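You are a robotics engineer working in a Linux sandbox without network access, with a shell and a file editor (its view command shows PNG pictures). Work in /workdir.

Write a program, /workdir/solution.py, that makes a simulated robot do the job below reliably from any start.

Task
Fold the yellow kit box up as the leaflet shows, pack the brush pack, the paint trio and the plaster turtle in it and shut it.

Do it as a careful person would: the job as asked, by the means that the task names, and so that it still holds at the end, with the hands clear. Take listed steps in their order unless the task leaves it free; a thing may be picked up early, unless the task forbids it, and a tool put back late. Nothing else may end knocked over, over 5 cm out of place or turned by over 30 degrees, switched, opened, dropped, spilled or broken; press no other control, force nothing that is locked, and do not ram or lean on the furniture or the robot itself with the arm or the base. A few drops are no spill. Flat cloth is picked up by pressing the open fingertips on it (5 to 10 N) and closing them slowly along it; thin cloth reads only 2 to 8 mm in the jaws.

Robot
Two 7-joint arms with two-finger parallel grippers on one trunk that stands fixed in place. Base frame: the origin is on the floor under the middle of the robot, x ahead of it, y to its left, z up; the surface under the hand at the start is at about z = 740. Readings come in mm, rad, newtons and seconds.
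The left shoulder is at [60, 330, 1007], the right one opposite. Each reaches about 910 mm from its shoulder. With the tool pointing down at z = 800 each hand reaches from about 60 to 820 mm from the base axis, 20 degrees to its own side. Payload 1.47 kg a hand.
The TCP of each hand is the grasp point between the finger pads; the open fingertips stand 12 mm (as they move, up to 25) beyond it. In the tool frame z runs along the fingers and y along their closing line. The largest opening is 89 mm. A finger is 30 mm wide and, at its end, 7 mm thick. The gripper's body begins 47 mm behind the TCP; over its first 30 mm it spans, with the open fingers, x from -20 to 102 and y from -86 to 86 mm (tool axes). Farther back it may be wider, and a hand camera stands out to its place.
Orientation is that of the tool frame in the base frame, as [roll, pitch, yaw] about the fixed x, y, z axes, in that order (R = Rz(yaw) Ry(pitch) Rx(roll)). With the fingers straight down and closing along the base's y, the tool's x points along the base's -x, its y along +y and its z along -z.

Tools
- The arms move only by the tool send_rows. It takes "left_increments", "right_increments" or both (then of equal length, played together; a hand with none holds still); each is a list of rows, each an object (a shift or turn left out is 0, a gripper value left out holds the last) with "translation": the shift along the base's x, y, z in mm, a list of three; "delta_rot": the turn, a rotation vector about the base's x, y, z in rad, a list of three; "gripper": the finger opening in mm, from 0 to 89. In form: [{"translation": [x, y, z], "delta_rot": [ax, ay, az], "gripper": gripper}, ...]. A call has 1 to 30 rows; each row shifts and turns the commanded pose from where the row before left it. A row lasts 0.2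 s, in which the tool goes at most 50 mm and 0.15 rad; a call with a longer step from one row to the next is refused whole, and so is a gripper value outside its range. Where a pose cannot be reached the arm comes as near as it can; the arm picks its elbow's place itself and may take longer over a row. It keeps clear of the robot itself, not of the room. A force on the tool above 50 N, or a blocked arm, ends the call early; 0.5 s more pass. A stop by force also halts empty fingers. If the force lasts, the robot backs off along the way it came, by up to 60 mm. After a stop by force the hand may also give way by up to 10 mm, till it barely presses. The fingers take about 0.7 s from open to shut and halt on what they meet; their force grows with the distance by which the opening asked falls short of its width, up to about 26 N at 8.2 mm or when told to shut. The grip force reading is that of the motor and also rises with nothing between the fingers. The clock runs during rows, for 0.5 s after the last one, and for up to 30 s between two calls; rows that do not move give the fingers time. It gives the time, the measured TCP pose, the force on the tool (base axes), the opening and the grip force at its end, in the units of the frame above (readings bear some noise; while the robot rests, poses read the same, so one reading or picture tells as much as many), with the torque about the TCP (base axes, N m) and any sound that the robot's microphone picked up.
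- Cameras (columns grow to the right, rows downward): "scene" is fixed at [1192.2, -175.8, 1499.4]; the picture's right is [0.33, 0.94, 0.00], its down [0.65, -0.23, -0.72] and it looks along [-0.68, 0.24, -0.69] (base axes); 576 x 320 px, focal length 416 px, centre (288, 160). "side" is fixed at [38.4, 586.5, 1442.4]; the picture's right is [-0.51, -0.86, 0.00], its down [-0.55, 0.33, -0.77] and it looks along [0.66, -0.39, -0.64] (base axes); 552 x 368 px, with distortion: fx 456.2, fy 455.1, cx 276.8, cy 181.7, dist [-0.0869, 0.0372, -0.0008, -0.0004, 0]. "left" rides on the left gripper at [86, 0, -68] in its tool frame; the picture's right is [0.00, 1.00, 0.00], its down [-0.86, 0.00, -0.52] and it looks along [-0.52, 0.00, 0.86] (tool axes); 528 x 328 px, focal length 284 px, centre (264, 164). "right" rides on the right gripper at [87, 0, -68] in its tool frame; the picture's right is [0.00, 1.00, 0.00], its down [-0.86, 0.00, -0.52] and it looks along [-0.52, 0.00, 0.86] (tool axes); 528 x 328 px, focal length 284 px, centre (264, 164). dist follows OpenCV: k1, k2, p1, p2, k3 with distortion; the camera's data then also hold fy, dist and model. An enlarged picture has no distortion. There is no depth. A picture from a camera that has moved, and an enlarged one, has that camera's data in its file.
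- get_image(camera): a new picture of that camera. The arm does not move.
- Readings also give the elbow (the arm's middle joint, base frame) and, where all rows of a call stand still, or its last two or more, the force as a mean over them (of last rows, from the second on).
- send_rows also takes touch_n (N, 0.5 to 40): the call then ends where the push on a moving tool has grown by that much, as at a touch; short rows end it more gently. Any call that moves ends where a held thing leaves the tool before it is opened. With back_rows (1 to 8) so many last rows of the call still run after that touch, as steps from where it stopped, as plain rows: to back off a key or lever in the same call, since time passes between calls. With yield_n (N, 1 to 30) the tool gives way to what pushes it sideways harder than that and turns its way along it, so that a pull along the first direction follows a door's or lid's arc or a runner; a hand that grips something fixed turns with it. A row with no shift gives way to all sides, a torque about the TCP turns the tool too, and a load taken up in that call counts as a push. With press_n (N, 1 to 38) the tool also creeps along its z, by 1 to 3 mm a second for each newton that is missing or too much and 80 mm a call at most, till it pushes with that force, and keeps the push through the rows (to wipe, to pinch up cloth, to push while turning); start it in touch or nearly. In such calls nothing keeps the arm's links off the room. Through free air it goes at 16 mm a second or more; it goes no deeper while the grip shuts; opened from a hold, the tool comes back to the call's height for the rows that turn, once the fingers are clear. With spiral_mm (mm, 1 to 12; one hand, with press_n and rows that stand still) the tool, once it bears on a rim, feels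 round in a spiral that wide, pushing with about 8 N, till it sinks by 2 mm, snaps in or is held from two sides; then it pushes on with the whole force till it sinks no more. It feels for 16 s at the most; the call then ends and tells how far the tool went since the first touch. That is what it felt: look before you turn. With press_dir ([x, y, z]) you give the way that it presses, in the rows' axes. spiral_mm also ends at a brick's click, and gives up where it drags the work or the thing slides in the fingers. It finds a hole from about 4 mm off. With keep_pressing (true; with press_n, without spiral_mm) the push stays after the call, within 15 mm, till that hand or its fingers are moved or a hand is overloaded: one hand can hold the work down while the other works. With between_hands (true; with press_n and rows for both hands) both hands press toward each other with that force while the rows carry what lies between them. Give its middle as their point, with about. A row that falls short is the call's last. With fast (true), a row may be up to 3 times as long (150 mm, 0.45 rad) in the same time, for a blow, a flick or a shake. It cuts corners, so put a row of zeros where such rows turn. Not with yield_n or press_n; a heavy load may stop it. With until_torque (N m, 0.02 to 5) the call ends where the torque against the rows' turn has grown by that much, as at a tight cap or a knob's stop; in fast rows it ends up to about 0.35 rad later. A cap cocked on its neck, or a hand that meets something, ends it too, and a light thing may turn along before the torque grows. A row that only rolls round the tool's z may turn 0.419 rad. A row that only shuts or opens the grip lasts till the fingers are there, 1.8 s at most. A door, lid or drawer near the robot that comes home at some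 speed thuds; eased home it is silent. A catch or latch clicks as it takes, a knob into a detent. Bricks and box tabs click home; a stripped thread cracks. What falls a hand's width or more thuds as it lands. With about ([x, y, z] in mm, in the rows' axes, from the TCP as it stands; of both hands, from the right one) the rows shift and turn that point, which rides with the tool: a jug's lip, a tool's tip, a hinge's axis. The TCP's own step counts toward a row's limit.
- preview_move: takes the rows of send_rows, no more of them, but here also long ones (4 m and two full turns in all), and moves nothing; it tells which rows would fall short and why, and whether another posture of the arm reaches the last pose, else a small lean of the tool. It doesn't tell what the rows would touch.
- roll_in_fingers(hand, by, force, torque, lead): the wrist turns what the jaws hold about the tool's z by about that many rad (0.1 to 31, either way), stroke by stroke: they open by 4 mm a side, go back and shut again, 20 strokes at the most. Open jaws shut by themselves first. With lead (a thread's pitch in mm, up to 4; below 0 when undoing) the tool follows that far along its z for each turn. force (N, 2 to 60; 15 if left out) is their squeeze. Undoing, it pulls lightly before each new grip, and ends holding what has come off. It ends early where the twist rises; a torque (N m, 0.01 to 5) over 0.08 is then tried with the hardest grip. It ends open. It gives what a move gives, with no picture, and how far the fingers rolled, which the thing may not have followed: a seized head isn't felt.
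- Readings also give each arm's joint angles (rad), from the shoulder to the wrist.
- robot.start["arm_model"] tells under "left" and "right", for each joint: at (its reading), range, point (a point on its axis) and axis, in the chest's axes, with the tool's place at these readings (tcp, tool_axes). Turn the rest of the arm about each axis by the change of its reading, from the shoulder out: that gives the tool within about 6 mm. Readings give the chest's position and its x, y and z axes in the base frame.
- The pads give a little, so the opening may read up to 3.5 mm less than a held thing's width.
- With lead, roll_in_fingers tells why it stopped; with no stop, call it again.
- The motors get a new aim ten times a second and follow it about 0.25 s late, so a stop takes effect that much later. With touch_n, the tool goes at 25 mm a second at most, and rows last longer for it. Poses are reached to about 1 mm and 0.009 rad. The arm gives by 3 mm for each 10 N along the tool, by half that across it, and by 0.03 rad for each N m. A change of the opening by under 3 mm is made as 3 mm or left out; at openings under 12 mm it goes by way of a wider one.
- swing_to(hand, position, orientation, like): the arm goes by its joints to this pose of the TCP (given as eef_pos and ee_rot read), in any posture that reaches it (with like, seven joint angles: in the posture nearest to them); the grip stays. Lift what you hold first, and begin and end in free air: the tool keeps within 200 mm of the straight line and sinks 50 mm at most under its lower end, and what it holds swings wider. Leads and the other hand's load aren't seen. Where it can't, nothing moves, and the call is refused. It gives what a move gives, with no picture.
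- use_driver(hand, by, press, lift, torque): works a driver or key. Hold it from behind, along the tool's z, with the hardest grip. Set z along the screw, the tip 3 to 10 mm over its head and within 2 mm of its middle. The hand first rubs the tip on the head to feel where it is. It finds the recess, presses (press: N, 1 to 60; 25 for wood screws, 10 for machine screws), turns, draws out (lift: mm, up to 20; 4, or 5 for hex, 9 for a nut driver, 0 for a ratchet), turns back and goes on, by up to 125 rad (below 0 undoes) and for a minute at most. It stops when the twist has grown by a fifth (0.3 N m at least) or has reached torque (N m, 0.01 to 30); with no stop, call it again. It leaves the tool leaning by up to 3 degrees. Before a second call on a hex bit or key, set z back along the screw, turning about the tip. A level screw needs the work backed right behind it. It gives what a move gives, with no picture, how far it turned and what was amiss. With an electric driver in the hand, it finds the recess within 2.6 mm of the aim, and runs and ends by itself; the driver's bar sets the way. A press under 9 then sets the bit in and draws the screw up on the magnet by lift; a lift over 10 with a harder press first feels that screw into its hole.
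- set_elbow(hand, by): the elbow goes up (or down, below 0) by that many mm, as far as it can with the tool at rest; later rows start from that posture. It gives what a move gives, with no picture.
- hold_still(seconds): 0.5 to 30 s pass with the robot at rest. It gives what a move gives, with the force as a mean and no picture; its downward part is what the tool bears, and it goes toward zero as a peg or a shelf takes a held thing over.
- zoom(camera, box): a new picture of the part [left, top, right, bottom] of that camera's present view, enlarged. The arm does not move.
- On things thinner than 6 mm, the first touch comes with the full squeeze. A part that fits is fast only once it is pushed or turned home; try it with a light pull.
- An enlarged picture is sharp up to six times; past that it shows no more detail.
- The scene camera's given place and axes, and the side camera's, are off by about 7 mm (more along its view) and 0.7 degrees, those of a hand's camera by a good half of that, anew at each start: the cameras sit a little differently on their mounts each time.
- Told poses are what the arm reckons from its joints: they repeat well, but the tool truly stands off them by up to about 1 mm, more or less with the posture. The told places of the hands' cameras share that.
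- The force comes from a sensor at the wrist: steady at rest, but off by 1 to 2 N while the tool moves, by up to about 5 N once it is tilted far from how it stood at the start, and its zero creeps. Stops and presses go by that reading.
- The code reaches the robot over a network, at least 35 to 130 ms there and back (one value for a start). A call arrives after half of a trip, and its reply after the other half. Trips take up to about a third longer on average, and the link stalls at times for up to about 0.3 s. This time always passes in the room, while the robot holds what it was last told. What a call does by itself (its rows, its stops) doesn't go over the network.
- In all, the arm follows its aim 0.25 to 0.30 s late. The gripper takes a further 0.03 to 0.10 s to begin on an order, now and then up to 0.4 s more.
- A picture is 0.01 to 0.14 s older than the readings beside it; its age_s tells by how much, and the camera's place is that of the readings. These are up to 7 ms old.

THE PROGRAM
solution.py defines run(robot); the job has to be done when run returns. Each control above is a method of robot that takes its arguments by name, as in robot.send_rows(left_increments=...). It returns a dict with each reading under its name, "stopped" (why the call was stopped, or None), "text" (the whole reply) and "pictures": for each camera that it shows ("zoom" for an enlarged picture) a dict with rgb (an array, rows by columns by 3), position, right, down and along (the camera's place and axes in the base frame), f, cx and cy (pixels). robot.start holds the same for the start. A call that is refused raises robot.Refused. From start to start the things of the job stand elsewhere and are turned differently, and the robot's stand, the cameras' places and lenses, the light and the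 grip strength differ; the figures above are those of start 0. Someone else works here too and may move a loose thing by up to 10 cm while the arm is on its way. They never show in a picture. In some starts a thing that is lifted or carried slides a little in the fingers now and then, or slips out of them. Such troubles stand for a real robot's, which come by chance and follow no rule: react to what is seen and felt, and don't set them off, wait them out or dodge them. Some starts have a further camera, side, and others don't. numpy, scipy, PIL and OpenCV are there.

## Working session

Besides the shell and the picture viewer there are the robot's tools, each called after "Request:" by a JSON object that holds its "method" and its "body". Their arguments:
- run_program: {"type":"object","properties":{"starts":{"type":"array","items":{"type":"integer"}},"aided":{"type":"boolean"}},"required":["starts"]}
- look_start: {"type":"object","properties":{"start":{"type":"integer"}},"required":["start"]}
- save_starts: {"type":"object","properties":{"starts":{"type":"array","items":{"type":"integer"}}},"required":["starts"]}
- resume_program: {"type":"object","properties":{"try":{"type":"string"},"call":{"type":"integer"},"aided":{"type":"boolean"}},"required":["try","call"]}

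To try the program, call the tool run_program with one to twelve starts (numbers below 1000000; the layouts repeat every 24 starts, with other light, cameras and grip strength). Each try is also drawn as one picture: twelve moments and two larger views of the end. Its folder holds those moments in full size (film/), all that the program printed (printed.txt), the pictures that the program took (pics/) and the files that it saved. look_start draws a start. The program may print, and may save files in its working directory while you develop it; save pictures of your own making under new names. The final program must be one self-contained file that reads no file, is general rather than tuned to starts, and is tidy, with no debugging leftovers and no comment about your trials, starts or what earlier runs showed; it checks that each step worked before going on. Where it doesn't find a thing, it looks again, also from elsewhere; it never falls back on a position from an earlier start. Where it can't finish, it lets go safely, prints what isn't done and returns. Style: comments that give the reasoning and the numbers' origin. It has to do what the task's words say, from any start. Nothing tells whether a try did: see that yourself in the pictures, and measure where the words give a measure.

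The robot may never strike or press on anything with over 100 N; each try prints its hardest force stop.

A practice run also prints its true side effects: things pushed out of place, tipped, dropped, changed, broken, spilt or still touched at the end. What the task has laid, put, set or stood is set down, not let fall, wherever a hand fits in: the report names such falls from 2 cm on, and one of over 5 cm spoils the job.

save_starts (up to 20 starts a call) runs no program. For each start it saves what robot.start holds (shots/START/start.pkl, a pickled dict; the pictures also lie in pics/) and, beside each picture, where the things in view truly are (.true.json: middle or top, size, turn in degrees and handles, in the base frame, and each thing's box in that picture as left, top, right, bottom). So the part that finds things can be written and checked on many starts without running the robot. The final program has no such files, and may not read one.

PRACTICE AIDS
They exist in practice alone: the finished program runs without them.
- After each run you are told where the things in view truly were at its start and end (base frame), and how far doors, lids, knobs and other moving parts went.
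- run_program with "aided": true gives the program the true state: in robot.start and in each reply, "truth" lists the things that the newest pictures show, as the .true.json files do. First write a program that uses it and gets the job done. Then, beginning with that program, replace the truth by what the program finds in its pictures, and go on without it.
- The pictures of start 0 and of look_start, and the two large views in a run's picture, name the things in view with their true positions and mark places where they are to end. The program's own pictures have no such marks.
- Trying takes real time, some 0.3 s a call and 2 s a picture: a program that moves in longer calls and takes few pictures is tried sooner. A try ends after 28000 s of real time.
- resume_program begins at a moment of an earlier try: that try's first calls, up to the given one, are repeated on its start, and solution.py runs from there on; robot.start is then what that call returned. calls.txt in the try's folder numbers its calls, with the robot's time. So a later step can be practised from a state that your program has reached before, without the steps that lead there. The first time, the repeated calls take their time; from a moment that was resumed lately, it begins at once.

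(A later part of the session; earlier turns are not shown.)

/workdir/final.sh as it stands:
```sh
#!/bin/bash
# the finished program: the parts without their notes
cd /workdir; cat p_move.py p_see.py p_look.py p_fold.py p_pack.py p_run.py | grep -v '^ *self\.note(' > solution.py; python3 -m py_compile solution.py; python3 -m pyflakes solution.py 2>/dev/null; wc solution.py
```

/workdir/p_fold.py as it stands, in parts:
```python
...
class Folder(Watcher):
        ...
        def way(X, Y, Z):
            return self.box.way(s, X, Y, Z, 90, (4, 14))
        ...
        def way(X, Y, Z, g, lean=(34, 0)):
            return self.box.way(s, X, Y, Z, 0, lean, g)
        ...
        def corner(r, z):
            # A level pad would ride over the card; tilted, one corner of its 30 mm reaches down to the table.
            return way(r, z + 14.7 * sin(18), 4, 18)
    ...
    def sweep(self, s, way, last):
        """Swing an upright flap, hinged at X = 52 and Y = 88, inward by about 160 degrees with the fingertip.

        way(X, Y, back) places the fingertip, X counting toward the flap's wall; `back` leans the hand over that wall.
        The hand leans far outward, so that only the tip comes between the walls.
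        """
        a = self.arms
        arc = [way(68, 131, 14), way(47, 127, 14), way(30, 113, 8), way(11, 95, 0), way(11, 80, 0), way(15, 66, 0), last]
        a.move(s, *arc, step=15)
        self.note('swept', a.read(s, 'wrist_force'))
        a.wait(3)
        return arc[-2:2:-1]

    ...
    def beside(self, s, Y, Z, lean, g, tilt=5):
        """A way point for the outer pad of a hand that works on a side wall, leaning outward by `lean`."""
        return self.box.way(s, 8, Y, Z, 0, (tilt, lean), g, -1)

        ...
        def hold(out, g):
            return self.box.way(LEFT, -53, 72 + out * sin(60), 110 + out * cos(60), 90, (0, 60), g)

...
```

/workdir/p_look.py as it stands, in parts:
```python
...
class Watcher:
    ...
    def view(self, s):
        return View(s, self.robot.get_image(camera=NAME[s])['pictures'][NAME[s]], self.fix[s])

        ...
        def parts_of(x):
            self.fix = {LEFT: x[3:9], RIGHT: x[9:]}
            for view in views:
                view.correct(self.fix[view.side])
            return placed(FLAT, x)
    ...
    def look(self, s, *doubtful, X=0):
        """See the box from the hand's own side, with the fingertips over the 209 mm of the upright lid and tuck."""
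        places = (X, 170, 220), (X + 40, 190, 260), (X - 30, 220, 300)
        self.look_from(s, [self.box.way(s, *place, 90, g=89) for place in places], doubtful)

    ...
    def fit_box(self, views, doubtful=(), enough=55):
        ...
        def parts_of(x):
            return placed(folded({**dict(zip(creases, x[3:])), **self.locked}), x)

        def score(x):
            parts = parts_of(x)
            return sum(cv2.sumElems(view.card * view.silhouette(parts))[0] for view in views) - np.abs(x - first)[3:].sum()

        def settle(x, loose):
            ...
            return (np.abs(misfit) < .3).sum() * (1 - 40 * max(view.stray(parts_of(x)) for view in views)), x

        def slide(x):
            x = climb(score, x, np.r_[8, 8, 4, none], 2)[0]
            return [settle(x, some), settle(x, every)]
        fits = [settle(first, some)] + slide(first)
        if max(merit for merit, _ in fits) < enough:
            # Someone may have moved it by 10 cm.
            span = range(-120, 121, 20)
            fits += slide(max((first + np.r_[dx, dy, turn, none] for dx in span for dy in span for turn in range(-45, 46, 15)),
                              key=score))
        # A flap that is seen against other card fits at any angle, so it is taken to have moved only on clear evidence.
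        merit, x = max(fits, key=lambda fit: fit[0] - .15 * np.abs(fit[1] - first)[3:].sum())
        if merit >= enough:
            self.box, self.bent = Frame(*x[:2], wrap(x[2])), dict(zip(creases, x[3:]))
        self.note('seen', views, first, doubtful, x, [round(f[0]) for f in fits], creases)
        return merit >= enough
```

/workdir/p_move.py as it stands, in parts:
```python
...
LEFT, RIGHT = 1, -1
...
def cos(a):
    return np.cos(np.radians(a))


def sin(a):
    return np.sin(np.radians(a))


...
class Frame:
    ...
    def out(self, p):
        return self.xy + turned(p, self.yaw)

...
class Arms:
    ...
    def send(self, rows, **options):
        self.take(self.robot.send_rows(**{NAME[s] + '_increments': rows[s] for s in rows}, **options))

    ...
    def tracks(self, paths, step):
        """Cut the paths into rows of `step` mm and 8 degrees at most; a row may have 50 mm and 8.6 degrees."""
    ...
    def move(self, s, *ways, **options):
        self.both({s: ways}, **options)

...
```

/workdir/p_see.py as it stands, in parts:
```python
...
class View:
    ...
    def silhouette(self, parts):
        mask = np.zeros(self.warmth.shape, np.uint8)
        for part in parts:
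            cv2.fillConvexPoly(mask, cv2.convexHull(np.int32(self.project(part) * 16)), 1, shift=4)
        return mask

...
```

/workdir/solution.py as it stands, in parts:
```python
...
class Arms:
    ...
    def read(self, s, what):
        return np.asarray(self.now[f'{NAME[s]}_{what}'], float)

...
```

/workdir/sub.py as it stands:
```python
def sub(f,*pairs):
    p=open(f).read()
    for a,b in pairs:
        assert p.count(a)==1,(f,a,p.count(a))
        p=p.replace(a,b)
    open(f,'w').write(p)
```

Request:
{"method": "resume_program", "body": {"try": "069_start120", "call": 194, "aided": true}}

```text
start 120: the program ran to its end; ended at 497 s after 94 calls; force stops 0; side effects: none; picture: runs/070_start120/film.png
truly, at the start (base frame, mm): yellow kit box middle [539.0, 91.0, 741.0], turned -95.0 degrees; brush pack middle [620.0, -279.0, 748.0], turned 111.0 degrees; yellow kit box inside top [543.0, 91.0, 742.0], turned -95.0 degrees; paint trio middle [637.0, -112.0, 749.0], turned 174.0 degrees; plaster turtle middle [620.0, 464.0, 749.0], turned 172.0 degrees; yellow kit box left inner wall middle [556.0, 269.0, 741.0], turned to -0.0 degrees (shut 90.0, open 0.0); yellow kit box left wall top middle [553.0, 240.0, 741.0], turned to -0.0 degrees (shut 90.0, open 0.0); yellow kit box left outer wall middle [550.0, 210.0, 741.0], turned to 0.0 degrees (shut 90.0, open 0.0); yellow kit box left back ear middle [628.0, 195.0, 741.0], turned to 0.0 degrees (shut 90.0, open 0.0); yellow kit box left front ear middle [472.0, 209.0, 741.0], turned to -0.0 degrees (shut 90.0, open 0.0); yellow kit box left lid wing middle [708.0, 179.0, 741.0], turned to 0.0 degrees (shut 90.0, open 0.0); yellow kit box right inner wall middle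 [523.0, -87.0, 741.0], turned to -0.0 degrees (shut 90.0, open 0.0); yellow kit box back wall middle [619.0, 84.0, 741.0], turned to 0.0 degrees (shut 90.0, open 0.0); yellow kit box right wall top middle [526.0, -58.0, 741.0], turned to -0.0 degrees (shut 90.0, open 0.0); yellow kit box right front ear middle [451.0, -12.0, 741.0], turned to -0.0 degrees (shut 90.0, open 0.0); yellow kit box right outer wall middle [528.0, -27.0, 741.0], turned to 0.0 degrees (shut 90.0, open 0.0)
truly, at the end (base frame, mm): yellow kit box middle [503.0, 3.0, 741.0], turned 91.0 degrees; brush pack middle [558.0, -332.0, 748.0], turned 180.0 degrees; yellow kit box inside top [499.0, 2.0, 742.0], turned 91.0 degrees; paint trio middle [558.0, -412.0, 749.0], turned -180.0 degrees; plaster turtle middle [620.0, 464.0, 749.0], turned 172.0 degrees; yellow kit box right lid wing middle [450.0, 105.0, 849.0], turned to 0.6 degrees (shut 90.0, open 0.0); yellow kit box right wall top middle [501.0, 91.0, 797.0], turned to 91.3 degrees (shut 90.0, open 0.0); yellow kit box right front ear middle [531.0, 92.0, 768.0], turned to 89.5 degrees (shut 90.0, open 0.0); yellow kit box right outer wall middle [501.0, 94.0, 769.0], turned to 89.5 degrees (shut 90.0, open 0.0); yellow kit box right inner wall middle [501.0, 88.0, 769.0], turned to 88.1 degrees (shut 90.0, open 0.0); yellow kit box left lid wing middle [455.0, -102.0, 849.0], turned to 0.2 degrees (shut 90.0, open 0.0); yellow kit box right back ear middle [472.0, 90.0, 767.0], turned to 89.5 degrees (shut 90.0, open 0.0); yellow kit box tuck flap middle [456.0, 1.0, 923.0], turned to 4.2 degrees (shut 90.0, open 0.0); yellow kit box left wall top middle [505.0, -86.0, 797.0], turned to 91.5 degrees (shut 90.0, open 0.0); yellow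 kit box lid middle [453.0, 1.0, 848.0], turned to 0.4 degrees (shut 90.0, open 0.0); yellow kit box front wall middle [555.0, 4.0, 769.0], turned to 89.4 degrees (shut 90.0, open 0.0)
truly, parts that move: yellow kit box left inner wall turns from 90 (shut) to 0 (open) degrees: -0 at the start, -0 to 105.5 on the way, 88.8 at the end; yellow kit box left wall top turns from 90 (shut) to 0 (open) degrees: -0 at the start, -4.2 to 101 on the way, 91.5 at the end; yellow kit box left outer wall turns from 90 (shut) to 0 (open) degrees: 0 at the start, -0.1 to 90.5 on the way, 89.6 at the end; yellow kit box left back ear turns from 90 (shut) to 0 (open) degrees: 0 at the start, -42.9 to 156.9 on the way, 89.5 at the end; yellow kit box left front ear turns from 90 (shut) to 0 (open) degrees: -0 at the start, -27.5 to 161.3 on the way, 89.5 at the end; yellow kit box left lid wing turns from 90 (shut) to 0 (open) degrees: 0 at the start, 0 to 0.2 on the way, 0.2 at the end; yellow kit box right inner wall turns from 90 (shut) to 0 (open) degrees: -0 at the start, -0 to 97 on the way, 88.1 at the end; yellow kit box back wall turns from 90 (shut) to 0 (open) degrees: 0 at the start, -0.1 to 156.4 on the way, 90.6 at the end
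DONE t 496.8
```

```bash
cd /workdir && grep -E "palm|locked|eased|STOP|TROUBLE" runs/070_start120/notes.txt | cut -c1-200; ./final.sh; awk '{ if (length($0)>125) print FILENAME": "FNR": "length($0) }' solution.py; grep -n "note\|_tb\|truth\|open(" solution.py; python3 -c "import pyflakes" 
```

```text
230 t405 palm 18 14 [ 0.3 -0.9 11.1] 16.8  | front=90 back=91 Lfe=89 Lbe=89 Lo=89 Lt=93 Li=73 Rfe=93 Rbe=89 box=508,2,0,2,0
231 t407 palm 19.7 0 [ 3.8 -5.2  6. ] 6.8  | front=89 back=91 Lfe=90 Lbe=90 Lo=90 Lt=84 Li=97 Rfe=93 Rbe=89 box=508,2,0,2,0
232 t410 palm 6.4 0 [ 1.5 -3.6 24.5] 6.8 click, click | front=89 back=91 Lfe=90 Lbe=90 Lo=90 Lt=92 Li=89 Rfe=93 Rbe=89 box=508,2,0,2,0
233 t410 eased 14.4 [ 5.2 -7.4  8.1] | front=89 back=91 Lfe=90 Lbe=90 Lo=90 Lt=92 Li=89 Rfe=93 Rbe=89 box=508,2,0,2,0
236 t416 locked click, click | front=89 back=91 Lfe=90 Lbe=90 Lo=90 Lt=92 Li=89 Rfe=93 Rbe=89 box=508,2,0,2,0
277 t478 palm 18 14 [-2.3  2.  13. ] 16.8  | front=89 Rfe=89 Rbe=89 Ro=89 Rt=96 Ri=69 box=506,1,0,1,0
278 t481 palm 20.8 0 [-0.3  5.2  8.3] 6.8  | front=89 Rfe=90 Rbe=90 Ro=90 Rt=75 Ri=106 box=506,1,0,1,0
279 t483 palm 8.7 0 [-2.2  5.7 22.4] 6.8 click, click | front=89 Rfe=90 Rbe=90 Ro=90 Rt=91 Ri=89 box=506,1,0,1,0
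280 t484 eased 15.6 [0.5 6.1 9. ] | front=89 Rfe=90 Rbe=90 Ro=90 Rt=92 Ri=89 box=506,1,0,1,0
283 t489 locked click, click | front=89 Rfe=90 Ro=90 Rt=92 Ri=89 box=506,1,0,1,0
 1547 10463 76589 solution.py
solution.py: 691: 127
solution.py: 944: 129Traceback (most recent call last):
  File "<string>", line 1, in <module>
    import pyflakes
ModuleNotFoundError: No module named 'pyflakes'
```

```bash
cd /workdir && cat > lint.py <<'P'
import ast,sys,re,collections
src=open('solution.py').read(); tree=ast.parse(src)
# unused locals / args
for f in ast.walk(tree):
    if isinstance(f,(ast.FunctionDef,)):
        st=set(); ld=set()
        for n in ast.walk(f):
            if isinstance(n,ast.Name): (st if isinstance(n.ctx,ast.Store) else ld).add(n.id)
            if isinstance(n,ast.arg): st.add(n.arg)
            if isinstance(n,ast.FunctionDef) and n is not f: st.add(n.name)
        u=st-ld-{'_','self'}
        if u: print(f.name,f.lineno,'unused',u)
words=collections.Counter(n.id if isinstance(n,ast.Name) else n.attr for n in ast.walk(tree) if isinstance(n,(ast.Name,ast.Attribute)) and isinstance(n.ctx,ast.Load))
for n in ast.walk(tree):
    if isinstance(n,(ast.FunctionDef,ast.ClassDef)) and not words[n.name] and not n.name.startswith('__'): print('never used',n.name)
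    if isinstance(n,ast.Attribute) and isinstance(n.ctx,ast.Store) and not words[n.attr]: print('attr never read',n.attr,n.lineno)
for n in tree.body:
    if isinstance(n,ast.Assign):
        for m in ast.walk(n):
            if isinstance(m,ast.Name) and isinstance(m.ctx,ast.Store) and not words[m.id] and m.id!='_': print('global never read',m.id)
    if isinstance(n,(ast.Import,ast.ImportFrom)):
        for a in n.names:
            if not words[a.asname or a.name]: print('import unused',a.name)
for i,l in enumerate(src.split('\n'),1):
    if len(l)>120: print(i,len(l),l.strip()[:140])
P
python3 lint.py
```

```text
never used run
153 122 row = {'translation': (p - self.aim[s][0]).tolist(), 'delta_rot': (R * self.aim[s][1].inv()).as_rotvec().tolist()}
182 125 self.send({s: [self.row(s, way) for way in track[done:done + 30]] for s, track in tracks.items()}, **options)
206 121 """Work the fingers with the TCP at rest. They may begin 0.5 s late, but such a row lasts till they are there."""
287 121 """Points every 5 mm along the panels' edges, with a way along the edge and one across, as weights on the corners."""
296 123 rows += [[corner[i - 1] + d * along, along, corner[i] - corner.mean(0)] for d in np.arange(3, length - 2.5, 5)]
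331 121 """A picture of a hand's camera, sorted into colours. `fix` mends the camera's told place (mm) and axes (degrees)."""
378 124 """Find the card's outline within `reach` pixels of the model's: (which rim points, the way outward, the pixels)."""
499 125 *_, stats, centres = cv2.connectedComponentsWithStats(cv2.morphologyEx(np.uint8(seed), cv2.MORPH_CLOSE, np.ones((3, 3))))
674 123 return sum(cv2.sumElems(view.card * view.silhouette(parts))[0] for view in views) - np.abs(x - first)[3:].sum()
691 127 fits += slide(max((first + np.r_[dx, dy, turn, none] for dx in span for dy in span for turn in range(-45, 46, 15)),
756 122 a.move(s, self.box.way(s, 40, 170, 200, 40, (10, 15), 30), way(45, 150, 110, 30, (30, 15)), way(38, wall, 78, 30),
814 125 """Slide the blank's middle to `goal` with a fingertip of each hand, and turn it by as much of `want` as they can."""
944 129 return self.box.way(s, end * (52 + 15 + r * cos(t)), 30 + aside, r * sin(t) - cos(t) - 1.6, 0, (end * lean, .75 * aside))
1000 121 arc = [way(68, 131, 14), way(47, 127, 14), way(30, 113, 8), way(11, 95, 0), way(11, 80, 0), way(15, 66, 0), last]
1024 125 """Push the long walls upright again. Folding the ears leaves them leaning out, and ears that stick up jam a lock."""
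1071 121 # The outer pad pushes close to the top, so that the crease below the narrow top yields as well as the one above.
1072 124 for Y, Z, lean in ((86, 69, 5), (80, 66, 10), (74, 62, 15), (68, 57, 20), (63, 50, 20), (59, 42, 20), (57, 34, 20)):
1124 122 # A half-raised wall tells little about where the box stands, so only its angles are taken from this look.
1148 123 # The front fingertip is on the tuck, 36 mm from its crease, which is 158 mm up; the tuck is bent by t degrees.
1162 121 a.move(LEFT, hold(0, 20), hold(0, 40), hold(0, 40), hold(90, 40), self.box.way(LEFT, -20, 220, 160, 30, (0, 50)))
1361 122 """A free place with room for the fingers round the thing, as near as may be to the middle of the hand's reach."""
```

```bash
cd /workdir && python3 - <<'P'
from sub import sub
sub('p_move.py',
("""        row = {'translation': (p - self.aim[s][0]).tolist(), 'delta_rot': (R * self.aim[s][1].inv()).as_rotvec().tolist()}
""","""        shift, turn = p - self.aim[s][0], R * self.aim[s][1].inv()
        row = {'translation': shift.tolist(), 'delta_rot': turn.as_rotvec().tolist()}
"""),
("""            try:
                self.send({s: [self.row(s, way) for way in track[done:done + 30]] for s, track in tracks.items()}, **options)
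""","""            rows = {s: [self.row(s, way) for way in track[done:done + 30]] for s, track in tracks.items()}
            try:
                self.send(rows, **options)
"""),
("They may begin 0.5 s late, but such a row lasts till they are there.","They may begin 0.5 s late, but such a row waits for them."))
sub('p_see.py',
("Points every 5 mm along the panels' edges, with a way along the edge and one across, as weights on the corners.",
 "Points every 5 mm on the panels' edges, with a way along the edge and one across, as weights on the corners."),
("""            rows += [[corner[i - 1] + d * along, along, corner[i] - corner.mean(0)] for d in np.arange(3, length - 2.5, 5)]
""","""            across = corner[i] - corner.mean(0)
            rows += [[corner[i - 1] + d * along, along, across] for d in np.arange(3, length - 2.5, 5)]
"""),
("A picture of a hand's camera, sorted into colours. `fix` mends the camera's told place (mm) and axes (degrees).",
 "A picture of a hand's camera, sorted into colours. `fix` mends the camera's told place and axes."),
("Find the card's outline within `reach` pixels of the model's: (which rim points, the way outward, the pixels).",
 "Find the card's outline within `reach` pixels of the model's: (which rim points, ways outward, pixels)."),
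("""    *_, stats, centres = cv2.connectedComponentsWithStats(cv2.morphologyEx(np.uint8(seed), cv2.MORPH_CLOSE, np.ones((3, 3))))
""","""    patches = cv2.morphologyEx(np.uint8(seed), cv2.MORPH_CLOSE, np.ones((3, 3)))
    *_, stats, centres = cv2.connectedComponentsWithStats(patches)
"""))
sub('p_look.py',
("""            parts = parts_of(x)
            return sum(cv2.sumElems(view.card * view.silhouette(parts))[0] for view in views) - np.abs(x - first)[3:].sum()
""","""            parts, change = parts_of(x), np.abs(x - first)[3:].sum()
            return sum(cv2.sumElems(view.card * view.silhouette(parts))[0] for view in views) - change
"""),
("""            span = range(-120, 121, 20)
            fits += slide(max((first + np.r_[dx, dy, turn, none] for dx in span for dy in span for turn in range(-45, 46, 15)),
                              key=score))
""","""            span, turns = range(-120, 121, 20), range(-45, 46, 15)
            guesses = [first + np.r_[dx, dy, turn, none] for dx in span for dy in span for turn in turns]
            fits += slide(max(guesses, key=score))
"""))
sub('p_fold.py',
("""        a.move(s, self.box.way(s, 40, 170, 200, 40, (10, 15), 30), way(45, 150, 110, 30, (30, 15)), way(38, wall, 78, 30),
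               *[way(15, wall, 39, g) for g in (30, 15, 0, 0, 0)])
""","""        a.move(s, self.box.way(s, 40, 170, 200, 40, (10, 15), 30), way(45, 150, 110, 30, (30, 15)),
               way(38, wall, 78, 30), *[way(15, wall, 39, g) for g in (30, 15, 0, 0, 0)])
"""),
("Slide the blank's middle to `goal` with a fingertip of each hand, and turn it by as much of `want` as they can.",
 "Slide the blank's middle to `goal` with a fingertip of each hand, turning it by up to `want` degrees."),
("""        return self.box.way(s, end * (52 + 15 + r * cos(t)), 30 + aside, r * sin(t) - cos(t) - 1.6, 0, (end * lean, .75 * aside))
""","""        X, Z = 52 + 15 + r * cos(t), r * sin(t) - cos(t) - 1.6
        return self.box.way(s, end * X, 30 + aside, Z, 0, (end * lean, .75 * aside))
"""),
("""        arc = [way(68, 131, 14), way(47, 127, 14), way(30, 113, 8), way(11, 95, 0), way(11, 80, 0), way(15, 66, 0), last]
        a.move(s, *arc, step=15)
""","""        arc = [way(68, 131, 14), way(47, 127, 14), way(30, 113, 8), way(11, 95, 0), way(11, 80, 0), way(15, 66, 0)]
        a.move(s, *arc, last, step=15)
"""),
("return arc[-2:2:-1]","return arc[:2:-1]"),
("""        The hand leans far outward, so that only the tip comes between the walls.
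""","""        The hand leans far outward, so that only the tip comes between the walls. Gives the way back out.
"""),
("Push the long walls upright again. Folding the ears leaves them leaning out, and ears that stick up jam a lock.",
 "Push the long walls upright: folding the ears leaves them leaning out, and ears that stick up jam a lock."),
("""        # The outer pad pushes close to the top, so that the crease below the narrow top yields as well as the one above.
        for Y, Z, lean in ((86, 69, 5), (80, 66, 10), (74, 62, 15), (68, 57, 20), (63, 50, 20), (59, 42, 20), (57, 34, 20)):
            a.move(s, self.beside(s, Y, Z, lean, 75))
""","""        # The outer pad pushes close to the narrow top, so that the crease below it yields as well as the one above.
        for place in ((86, 69, 5), (80, 66, 10), (74, 62, 15), (68, 57, 20), (63, 50, 20), (59, 42, 20), (57, 34, 20)):
            a.move(s, self.beside(s, *place, 75))
"""),
("# A half-raised wall tells little about where the box stands, so only its angles are taken from this look.",
 "# A half-raised wall tells little about where the box stands, so only angles are taken from this look."),
("# The front fingertip is on the tuck, 36 mm from its crease, which is 158 mm up; the tuck is bent by t degrees.",
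 "# The tuck is bent by t degrees; the front fingertip is on it, 36 mm from its crease, which is 158 mm up."),
("""        a.move(LEFT, hold(0, 20), hold(0, 40), hold(0, 40), hold(90, 40), self.box.way(LEFT, -20, 220, 160, 30, (0, 50)))
""","""        a.move(LEFT, *[hold(0, g) for g in (20, 40, 40)], hold(90, 40), self.box.way(LEFT, -20, 220, 160, 30, (0, 50)))
"""))
sub('p_pack.py',
("A free place with room for the fingers round the thing, as near as may be to the middle of the hand's reach.",
 "The free place, with room for the fingers round the thing, that is nearest the middle of the hand's reach."))
a=list(range(6)); print((a+[9])[-2:2:-1], a[:2:-1])
P
./final.sh; python3 lint.py; cp solution.py final_c14.py; md5sum solution.py
```

```text
[5, 4, 3] [5, 4, 3]
 1552 10475 76683 solution.py
never used run
2f0d006f958909843c21e016d81de94b  solution.py
```

Request:
{"method": "run_program", "body": {"starts": [240,241,242,243,244,245,246,247,248,249,250,251], "aided": false}}

```text
start 240: the program ran to its end; ended at 786 s after 420 calls; force stops 0; side effects: none; picture: runs/071_start240/film.png
truly, at the start (base frame, mm): yellow kit box middle [539.0, 91.0, 741.0], turned -95.0 degrees; brush pack middle [620.0, -279.0, 748.0], turned 111.0 degrees; yellow kit box inside top [543.0, 91.0, 742.0], turned -95.0 degrees; paint trio middle [637.0, -111.0, 749.0], turned 174.0 degrees; plaster turtle middle [620.0, 464.0, 749.0], turned 172.0 degrees; yellow kit box right inner wall middle [523.0, -87.0, 741.0], turned to -0.0 degrees (shut 90.0, open 0.0); yellow kit box right wall top middle [526.0, -57.0, 741.0], turned to -0.0 degrees (shut 90.0, open 0.0); yellow kit box right front ear middle [451.0, -12.0, 741.0], turned to -0.0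 degrees (shut 90.0, open 0.0); yellow kit box right outer wall middle [528.0, -27.0, 741.0], turned to 0.0 degrees (shut 90.0, open 0.0); yellow kit box right back ear middle [607.0, -27.0, 741.0], turned to 0.0 degrees (shut 90.0, open 0.0); yellow kit box left front ear middle [471.0, 209.0, 741.0], turned to -0.0 degrees (shut 90.0, open 0.0); yellow kit box front wall middle [460.0, 99.0, 741.0], turned to 0.0 degrees (shut 90.0, open 0.0); yellow kit box left wall top middle [553.0, 240.0, 741.0], turned to -0.0 degrees (shut 90.0, open 0.0); yellow kit box left inner wall middle [556.0, 270.0, 741.0], turned to -0.0 degrees (shut 90.0, open 0.0); yellow kit box left outer wall middle [550.0, 210.0, 741.0], turned to 0.0 degrees (shut 90.0, open 0.0); yellow kit box back wall middle [619.0, 84.0, 741.0], turned to 0.0 degrees (shut 90.0, open 0.0)
truly, at the end (base frame, mm): yellow kit box middle [485.0, 1.0, 741.0], turned 90.0 degrees; brush pack middle [508.0, 18.0, 750.0], turned 90.0 degrees; yellow kit box inside top [481.0, 1.0, 742.0], turned 90.0 degrees; paint trio middle [476.0, -55.0, 751.0], turned 173.0 degrees; plaster turtle middle [463.0, 16.0, 751.0], turned 179.0 degrees; yellow kit box right wall top middle [486.0, 89.0, 797.0], turned to 90.0 degrees (shut 90.0, open 0.0); yellow kit box left wall top middle [484.0, -88.0, 797.0], turned to 88.8 degrees (shut 90.0, open 0.0); yellow kit box right outer wall middle [486.0, 92.0, 769.0], turned to 89.6 degrees (shut 90.0, open 0.0); yellow kit box right back ear middle [457.0, 89.0, 767.0], turned to 89.5 degrees (shut 90.0, open 0.0); yellow kit box left outer wall middle [484.0, -90.0, 769.0], turned to 89.5 degrees (shut 90.0, open 0.0); yellow kit box left back ear middle [456.0, -88.0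, 767.0], turned to 89.5 degrees (shut 90.0, open 0.0); yellow kit box right lid wing middle [487.0, 84.0, 774.0], turned to 87.9 degrees (shut 90.0, open 0.0); yellow kit box right inner wall middle [486.0, 87.0, 770.0], turned to 90.2 degrees (shut 90.0, open 0.0); yellow kit box left inner wall middle [484.0, -85.0, 770.0], turned to 90.9 degrees (shut 90.0, open 0.0); yellow kit box left lid wing middle [485.0, -81.0, 774.0], turned to 91.6 degrees (shut 90.0, open 0.0); yellow kit box right front ear middle [516.0, 89.0, 768.0], turned to 89.5 degrees (shut 90.0, open 0.0)
truly, parts that move: yellow kit box right inner wall turns from 90 (shut) to 0 (open) degrees: -0 at the start, -0 to 106.3 on the way, 90.2 at the end; yellow kit box right wall top turns from 90 (shut) to 0 (open) degrees: -0 at the start, -2 to 101.8 on the way, 90 at the end; yellow kit box right front ear turns from 90 (shut) to 0 (open) degrees: -0 at the start, -32.4 to 159.3 on the way, 89.5 at the end; yellow kit box right outer wall turns from 90 (shut) to 0 (open) degrees: 0 at the start, -0.2 to 90.5 on the way, 89.6 at the end; yellow kit box right back ear turns from 90 (shut) to 0 (open) degrees: 0 at the start, -33.5 to 160.7 on the way, 89.5 at the end; yellow kit box left front ear turns from 90 (shut) to 0 (open) degrees: -0 at the start, -32.5 to 160.4 on the way, 89.5 at the end; yellow kit box front wall turns from 90 (shut) to 0 (open) degrees: 0 at the start, 0 to 154.4 on the way, 89.1 at the end; yellow kit box left wall top turns from 90 (shut) to 0 (open) degrees: -0 at the start, -0.3 to 101.9 on the way, 88.8 at the end
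The box is folded, packed and shut.

start 241: the program ran to its end; ended at 712 s after 379 calls; force stops 0; side effects: none; picture: runs/071_start241/film.png
truly, at the start (base frame, mm): yellow kit box middle [593.0, 106.0, 741.0], turned 157.0 degrees; brush pack middle [586.0, -363.0, 748.0], turned -113.0 degrees; yellow kit box inside top [591.0, 102.0, 742.0], turned 157.0 degrees; paint trio middle [623.0, -197.0, 749.0], turned 176.0 degrees; plaster turtle middle [536.0, 336.0, 749.0], turned -46.0 degrees; yellow kit box right front ear middle [521.0, 221.0, 741.0], turned to -0.0 degrees (shut 90.0, open 0.0); yellow kit box front wall middle [624.0, 179.0, 741.0], turned to 0.0 degrees (shut 90.0, open 0.0); yellow kit box right outer wall middle [483.0, 152.0, 741.0], turned to -0.0 degrees (shut 90.0, open 0.0); yellow kit box right wall top middle [455.0, 164.0, 741.0], turned to -0.0 degrees (shut 90.0, open 0.0); yellow kit box right inner wall middle [428.0, 176.0, 741.0], turned to -0.0 degrees (shut 90.0, open 0.0); yellow kit box tuck flap middle [501.0, -110.0, 741.0], turned to -0.0 degrees (shut 90.0, open 0.0); yellow kit box left front ear middle [725.0, 135.0, 741.0], turned to -0.0 degrees (shut 90.0, open 0.0); yellow kit box right back ear middle [460.0, 77.0, 741.0], turned to 0.0 degrees (shut 90.0, open 0.0); yellow kit box back wall middle [561.0, 32.0, 741.0], turned to -0.0 degrees (shut 90.0, open 0.0); yellow kit box left outer wall middle [702.0, 60.0, 741.0], turned to -0.0 degrees (shut 90.0, open 0.0); yellow kit box lid middle [531.0, -41.0, 741.0], turned to -0.0 degrees (shut 90.0, open 0.0)
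truly, at the end (base frame, mm): yellow kit box middle [499.0, 1.0, 741.0], turned 91.0 degrees; brush pack middle [523.0, 17.0, 750.0], turned -88.0 degrees; yellow kit box inside top [495.0, 1.0, 742.0], turned 91.0 degrees; paint trio middle [491.0, -54.0, 751.0], turned 175.0 degrees; plaster turtle middle [477.0, 17.0, 751.0], turned -179.0 degrees; yellow kit box right wall top middle [498.0, 90.0, 797.0], turned to 91.3 degrees (shut 90.0, open 0.0); yellow kit box left wall top middle [501.0, -87.0, 797.0], turned to 89.4 degrees (shut 90.0, open 0.0); yellow kit box right back ear middle [469.0, 89.0, 767.0], turned to 89.5 degrees (shut 90.0, open 0.0); yellow kit box right outer wall middle [498.0, 92.0, 769.0], turned to 89.5 degrees (shut 90.0, open 0.0); yellow kit box left back ear middle [472.0, -88.0, 767.0], turned to 89.5 degrees (shut 90.0, open 0.0); yellow kit box left outer wall middle [501.0, -90.0, 769.0], turned to 89.5 degrees (shut 90.0, open 0.0); yellow kit box right inner wall middle [498.0, 88.0, 769.0], turned to 88.8 degrees (shut 90.0, open 0.0); yellow kit box right lid wing middle [498.0, 84.0, 774.0], turned to 90.7 degrees (shut 90.0, open 0.0); yellow kit box left inner wall middle [501.0, -85.0, 770.0], turned to 90.3 degrees (shut 90.0, open 0.0); yellow kit box left lid wing middle [502.0, -81.0, 774.0], turned to 90.5 degrees (shut 90.0, open 0.0); yellow kit box right front ear middle [527.0, 91.0, 768.0], turned to 89.5 degrees (shut 90.0, open 0.0)
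truly, parts that move: yellow kit box right front ear turns from 90 (shut) to 0 (open) degrees: -0 at the start, -28.4 to 158.9 on the way, 89.5 at the end; yellow kit box front wall turns from 90 (shut) to 0 (open) degrees: 0 at the start, 0 to 153.5 on the way, 89.1 at the end; yellow kit box right outer wall turns from 90 (shut) to 0 (open) degrees: -0 at the start, -0.1 to 90.5 on the way, 89.5 at the end; yellow kit box right wall top turns from 90 (shut) to 0 (open) degrees: -0 at the start, -0.8 to 102 on the way, 91.3 at the end; yellow kit box right inner wall turns from 90 (shut) to 0 (open) degrees: -0 at the start, -0 to 100 on the way, 88.8 at the end; yellow kit box tuck flap turns from 90 (shut) to 0 (open) degrees: -0 at the start, -27.7 to 133.9 on the way, 88.6 at the end; yellow kit box left front ear turns from 90 (shut) to 0 (open) degrees: -0 at the start, -28.4 to 161.2 on the way, 89.5 at the end; yellow kit box right back ear turns from 90 (shut) to 0 (open) degrees: 0 at the start, -41.4 to 160.5 on the way, 89.5 at the end
The box is folded, packed and shut.

start 242: the program ran to its end; ended at 748 s after 389 calls; force stops 0; side effects: none; picture: runs/071_start242/film.png
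truly, at the start (base frame, mm): yellow kit box middle [538.0, -58.0, 741.0], turned 15.0 degrees; brush pack middle [594.0, -276.0, 748.0], turned 134.0 degrees; yellow kit box inside top [537.0, -54.0, 742.0], turned 15.0 degrees; paint trio middle [425.0, -288.0, 749.0], turned -95.0 degrees; plaster turtle middle [590.0, 325.0, 749.0], turned 37.0 degrees; yellow kit box left front ear middle [451.0, -162.0, 741.0], turned to -0.0 degrees (shut 90.0, open 0.0); yellow kit box front wall middle [559.0, -135.0, 741.0], turned to 0.0 degrees (shut 90.0, open 0.0); yellow kit box left outer wall middle [423.0, -89.0, 741.0], turned to -0.0 degrees (shut 90.0, open 0.0); yellow kit box left wall top middle [394.0, -97.0, 741.0], turned to -0.0 degrees (shut 90.0, open 0.0); yellow kit box left inner wall middle [365.0, -104.0, 741.0], turned to -0.0 degrees (shut 90.0, open 0.0); yellow kit box left lid wing middle [396.0, 70.0, 741.0], turned to 0.0 degrees (shut 90.0, open 0.0); yellow kit box left back ear middle [410.0, -11.0, 741.0], turned to 0.0 degrees (shut 90.0, open 0.0); yellow kit box lid middle [496.0, 96.0, 741.0], turned to -0.0 degrees (shut 90.0, open 0.0); yellow kit box right front ear middle [665.0, -104.0, 741.0], turned to -0.0 degrees (shut 90.0, open 0.0); yellow kit box tuck flap middle [477.0, 169.0, 741.0], turned to -0.0 degrees (shut 90.0, open 0.0); yellow kit box back wall middle [517.0, 20.0, 741.0], turned to -0.0 degrees (shut 90.0, open 0.0)
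truly, at the end (base frame, mm): yellow kit box middle [488.0, -1.0, 741.0], turned 91.0 degrees; brush pack middle [512.0, 16.0, 750.0], turned 90.0 degrees; yellow kit box inside top [484.0, -1.0, 742.0], turned 91.0 degrees; paint trio middle [478.0, -59.0, 751.0], turned -5.0 degrees; plaster turtle middle [467.0, 12.0, 751.0], turned 180.0 degrees; yellow kit box left wall top middle [489.0, -90.0, 797.0], turned to 88.9 degrees (shut 90.0, open 0.0); yellow kit box right wall top middle [487.0, 88.0, 797.0], turned to 91.4 degrees (shut 90.0, open 0.0); yellow kit box left back ear middle [460.0, -90.0, 767.0], turned to 89.5 degrees (shut 90.0, open 0.0); yellow kit box left outer wall middle [489.0, -92.0, 769.0], turned to 89.5 degrees (shut 90.0, open 0.0); yellow kit box right outer wall middle [487.0, 90.0, 769.0], turned to 89.6 degrees (shut 90.0, open 0.0); yellow kit box right back ear middle [458.0, 87.0, 767.0], turned to 89.5 degrees (shut 90.0, open 0.0); yellow kit box left inner wall middle [489.0, -87.0, 770.0], turned to 90.7 degrees (shut 90.0, open 0.0); yellow kit box right lid wing middle [488.0, 82.0, 774.0], turned to 88.1 degrees (shut 90.0, open 0.0); yellow kit box left lid wing middle [489.0, -84.0, 774.0], turned to 89.7 degrees (shut 90.0, open 0.0); yellow kit box right inner wall middle [487.0, 85.0, 769.0], turned to 88.8 degrees (shut 90.0, open 0.0); yellow kit box right front ear middle [517.0, 88.0, 768.0], turned to 89.5 degrees (shut 90.0, open 0.0)
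truly, parts that move: yellow kit box left front ear turns from 90 (shut) to 0 (open) degrees: -0 at the start, -27.3 to 162 on the way, 89.5 at the end; yellow kit box front wall turns from 90 (shut) to 0 (open) degrees: 0 at the start, 0 to 152.4 on the way, 89.1 at the end; yellow kit box left outer wall turns from 90 (shut) to 0 (open) degrees: -0 at the start, -0.1 to 90.5 on the way, 89.5 at the end; yellow kit box left wall top turns from 90 (shut) to 0 (open) degrees: -0 at the start, -3.3 to 100 on the way, 88.9 at the end; yellow kit box left inner wall turns from 90 (shut) to 0 (open) degrees: -0 at the start, -0 to 105.6 on the way, 90.7 at the end; yellow kit box left lid wing turns from 90 (shut) to 0 (open) degrees: 0 at the start, -1.5 to 158 on the way, 89.7 at the end; yellow kit box left back ear turns from 90 (shut) to 0 (open) degrees: 0 at the start, -44.1 to 155.5 on the way, 89.5 at the end; yellow kit box lid turns from 90 (shut) to 0 (open) degrees: -0 at the start, -3 to 91.1 on the way, 91 at the end
The box is folded, packed and shut.

start 243: the program ran to its end; ended at 715 s after 375 calls; force stops 0; side effects: none; picture: runs/071_start243/film.png
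truly, at the start (base frame, mm): yellow kit box middle [611.0, 27.0, 741.0], turned -174.0 degrees; brush pack middle [684.0, -324.0, 748.0], turned -142.0 degrees; yellow kit box inside top [612.0, 23.0, 742.0], turned -174.0 degrees; paint trio middle [496.0, -341.0, 749.0], turned -108.0 degrees; plaster turtle middle [623.0, 270.0, 749.0], turned -40.0 degrees; yellow kit box right front ear middle [493.0, 93.0, 741.0], turned to -0.0 degrees (shut 90.0, open 0.0); yellow kit box right lid wing middle [525.0, -143.0, 741.0], turned to 0.0 degrees (shut 90.0, open 0.0); yellow kit box right wall top middle [463.0, 11.0, 741.0], turned to 0.0 degrees (shut 90.0, open 0.0); yellow kit box right inner wall middle [433.0, 8.0, 741.0], turned to 0.0 degrees (shut 90.0, open 0.0); yellow kit box right outer wall middle [493.0, 15.0, 741.0], turned to -0.0 degrees (shut 90.0, open 0.0); yellow kit box tuck flap middle [636.0, -206.0, 741.0], turned to -0.0 degrees (shut 90.0, open 0.0); yellow kit box front wall middle [603.0, 106.0, 741.0], turned to 0.0 degrees (shut 90.0, open 0.0); yellow kit box right back ear middle [509.0, -63.0, 741.0], turned to 0.0 degrees (shut 90.0, open 0.0); yellow kit box lid middle [628.0, -131.0, 741.0], turned to -0.0 degrees (shut 90.0, open 0.0); yellow kit box back wall middle [620.0, -53.0, 741.0], turned to -0.0 degrees (shut 90.0, open 0.0); yellow kit box left front ear middle [714.0, 116.0, 741.0], turned to -0.0 degrees (shut 90.0, open 0.0)
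truly, at the end (base frame, mm): yellow kit box middle [487.0, 1.0, 741.0], turned 90.0 degrees; brush pack middle [509.0, 19.0, 750.0], turned 91.0 degrees; yellow kit box inside top [483.0, 1.0, 742.0], turned 90.0 degrees; paint trio middle [479.0, -52.0, 751.0], turned -6.0 degrees; plaster turtle middle [467.0, 17.0, 751.0], turned -178.0 degrees; yellow kit box right wall top middle [487.0, 89.0, 797.0], turned to 90.0 degrees (shut 90.0, open 0.0); yellow kit box left wall top middle [486.0, -88.0, 797.0], turned to 91.8 degrees (shut 90.0, open 0.0); yellow kit box right outer wall middle [487.0, 92.0, 769.0], turned to 89.6 degrees (shut 90.0, open 0.0); yellow kit box right back ear middle [458.0, 89.0, 767.0], turned to 89.5 degrees (shut 90.0, open 0.0); yellow kit box left outer wall middle [486.0, -90.0, 769.0], turned to 89.5 degrees (shut 90.0, open 0.0); yellow kit box left back ear middle [458.0, -88.0, 767.0], turned to 89.5 degrees (shut 90.0, open 0.0); yellow kit box right inner wall middle [487.0, 87.0, 770.0], turned to 90.2 degrees (shut 90.0, open 0.0); yellow kit box right lid wing middle [488.0, 83.0, 774.0], turned to 89.9 degrees (shut 90.0, open 0.0); yellow kit box left lid wing middle [487.0, -83.0, 774.0], turned to 88.5 degrees (shut 90.0, open 0.0); yellow kit box left inner wall middle [486.0, -86.0, 769.0], turned to 87.9 degrees (shut 90.0, open 0.0); yellow kit box right front ear middle [517.0, 89.0, 768.0], turned to 89.5 degrees (shut 90.0, open 0.0)
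truly, parts that move: yellow kit box right front ear turns from 90 (shut) to 0 (open) degrees: -0 at the start, -27.5 to 159.3 on the way, 89.5 at the end; yellow kit box right lid wing turns from 90 (shut) to 0 (open) degrees: 0 at the start, -0.2 to 158.9 on the way, 89.9 at the end; yellow kit box right wall top turns from 90 (shut) to 0 (open) degrees: 0 at the start, -1.2 to 100 on the way, 90 at the end; yellow kit box right inner wall turns from 90 (shut) to 0 (open) degrees: 0 at the start, 0 to 105.9 on the way, 90.2 at the end; yellow kit box right outer wall turns from 90 (shut) to 0 (open) degrees: -0 at the start, -0.4 to 90.5 on the way, 89.6 at the end; yellow kit box tuck flap turns from 90 (shut) to 0 (open) degrees: -0 at the start, -27.9 to 134.8 on the way, 88.6 at the end; yellow kit box front wall turns from 90 (shut) to 0 (open) degrees: 0 at the start, -0.5 to 153.1 on the way, 89.1 at the end; yellow kit box right back ear turns from 90 (shut) to 0 (open) degrees: 0 at the start, -44.4 to 158 on the way, 89.5 at the end
The box is folded, packed and shut.

start 244: the program ran to its end; ended at 724 s after 391 calls; force stops 0; side effects: none; picture: runs/071_start244/film.png
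truly, at the start (base frame, mm): yellow kit box middle [510.0, -16.0, 741.0], turned -129.0 degrees; brush pack middle [445.0, -342.0, 748.0], turned 70.0 degrees; yellow kit box inside top [513.0, -18.0, 742.0], turned -129.0 degrees; paint trio middle [587.0, -387.0, 749.0], turned 108.0 degrees; plaster turtle middle [535.0, 275.0, 749.0], turned 120.0 degrees; yellow kit box left front ear middle [518.0, 120.0, 741.0], turned to -0.0 degrees (shut 90.0, open 0.0); yellow kit box front wall middle [448.0, 34.0, 741.0], turned to 0.0 degrees (shut 90.0, open 0.0); yellow kit box left outer wall middle [584.0, 77.0, 741.0], turned to -0.0 degrees (shut 90.0, open 0.0); yellow kit box left wall top middle [603.0, 101.0, 741.0], turned to 0.0 degrees (shut 90.0, open 0.0); yellow kit box left inner wall middle [622.0, 124.0, 741.0], turned to 0.0 degrees (shut 90.0, open 0.0); yellow kit box right front ear middle [379.0, -53.0, 741.0], turned to -0.0 degrees (shut 90.0, open 0.0); yellow kit box right inner wall middle [397.0, -155.0, 741.0], turned to 0.0 degrees (shut 90.0, open 0.0); yellow kit box right wall top middle [416.0, -132.0, 741.0], turned to 0.0 degrees (shut 90.0, open 0.0); yellow kit box left back ear middle [640.0, 22.0, 741.0], turned to 0.0 degrees (shut 90.0, open 0.0); yellow kit box right outer wall middle [435.0, -109.0, 741.0], turned to -0.0 degrees (shut 90.0, open 0.0); yellow kit box right back ear middle [501.0, -151.0, 741.0], turned to 0.0 degrees (shut 90.0, open 0.0)
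truly, at the end (base frame, mm): yellow kit box middle [491.0, -2.0, 741.0], turned 91.0 degrees; brush pack middle [515.0, 18.0, 750.0], turned 91.0 degrees; yellow kit box inside top [487.0, -2.0, 742.0], turned 91.0 degrees; paint trio middle [484.0, -56.0, 751.0], turned 177.0 degrees; plaster turtle middle [468.0, 17.0, 751.0], turned -177.0 degrees; yellow kit box left wall top middle [493.0, -91.0, 797.0], turned to 89.8 degrees (shut 90.0, open 0.0); yellow kit box right wall top middle [489.0, 87.0, 797.0], turned to 89.1 degrees (shut 90.0, open 0.0); yellow kit box left back ear middle [464.0, -91.0, 767.0], turned to 89.5 degrees (shut 90.0, open 0.0); yellow kit box left outer wall middle [493.0, -93.0, 769.0], turned to 89.5 degrees (shut 90.0, open 0.0); yellow kit box right outer wall middle [489.0, 89.0, 769.0], turned to 89.6 degrees (shut 90.0, open 0.0); yellow kit box right back ear middle [460.0, 86.0, 767.0], turned to 89.5 degrees (shut 90.0, open 0.0); yellow kit box left inner wall middle [493.0, -88.0, 770.0], turned to 89.9 degrees (shut 90.0, open 0.0); yellow kit box left lid wing middle [493.0, -84.0, 774.0], turned to 90.8 degrees (shut 90.0, open 0.0); yellow kit box right inner wall middle [489.0, 84.0, 770.0], turned to 91.1 degrees (shut 90.0, open 0.0); yellow kit box right lid wing middle [490.0, 81.0, 774.0], turned to 88.8 degrees (shut 90.0, open 0.0); yellow kit box left front ear middle [523.0, -90.0, 768.0], turned to 89.5 degrees (shut 90.0, open 0.0)
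truly, parts that move: yellow kit box left front ear turns from 90 (shut) to 0 (open) degrees: -0 at the start, -30.8 to 161.9 on the way, 89.5 at the end; yellow kit box front wall turns from 90 (shut) to 0 (open) degrees: 0 at the start, 0 to 154.1 on the way, 89.1 at the end; yellow kit box left outer wall turns from 90 (shut) to 0 (open) degrees: -0 at the start, -0.1 to 90.5 on the way, 89.5 at the end; yellow kit box left wall top turns from 90 (shut) to 0 (open) degrees: 0 at the start, -1 to 101.8 on the way, 89.8 at the end; yellow kit box left inner wall turns from 90 (shut) to 0 (open) degrees: 0 at the start, 0 to 104.5 on the way, 89.9 at the end; yellow kit box right front ear turns from 90 (shut) to 0 (open) degrees: -0 at the start, -30.7 to 159 on the way, 89.5 at the end; yellow kit box right inner wall turns from 90 (shut) to 0 (open) degrees: 0 at the start, 0 to 104.6 on the way, 91.1 at the end; yellow kit box right wall top turns from 90 (shut) to 0 (open) degrees: 0 at the start, -4.3 to 99.6 on the way, 89.1 at the end
The box is folded, packed and shut.

start 245: the program ran to its end; ended at 678 s after 370 calls; force stops 0; side effects: none; picture: runs/071_start245/film.png
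truly, at the start (base frame, mm): yellow kit box middle [539.0, -201.0, 741.0], turned 27.0 degrees; brush pack middle [759.0, -379.0, 748.0], turned -41.0 degrees; yellow kit box inside top [537.0, -197.0, 742.0], turned 27.0 degrees; paint trio middle [562.0, -403.0, 749.0], turned 130.0 degrees; plaster turtle middle [717.0, 131.0, 749.0], turned -1.0 degrees; yellow kit box tuck flap middle [432.0, 9.0, 741.0], turned to -0.0 degrees (shut 90.0, open 0.0); yellow kit box lid middle [467.0, -59.0, 741.0], turned to -0.0 degrees (shut 90.0, open 0.0); yellow kit box right lid wing middle [558.0, -11.0, 741.0], turned to 0.0 degrees (shut 90.0, open 0.0); yellow kit box left front ear middle [475.0, -321.0, 741.0], turned to -0.0 degrees (shut 90.0, open 0.0); yellow kit box left lid wing middle [374.0, -104.0, 741.0], turned to 0.0 degrees (shut 90.0, open 0.0); yellow kit box back wall middle [502.0, -129.0, 741.0], turned to -0.0 degrees (shut 90.0, open 0.0); yellow kit box right back ear middle [602.0, -81.0, 741.0], turned to 0.0 degrees (shut 90.0, open 0.0); yellow kit box left inner wall middle [379.0, -282.0, 741.0], turned to -0.0 degrees (shut 90.0, open 0.0); yellow kit box left wall top middle [405.0, -268.0, 741.0], turned to -0.0 degrees (shut 90.0, open 0.0); yellow kit box left outer wall middle [432.0, -254.0, 741.0], turned to -0.0 degrees (shut 90.0, open 0.0); yellow kit box left back ear middle [404.0, -181.0, 741.0], turned to 0.0 degrees (shut 90.0, open 0.0)
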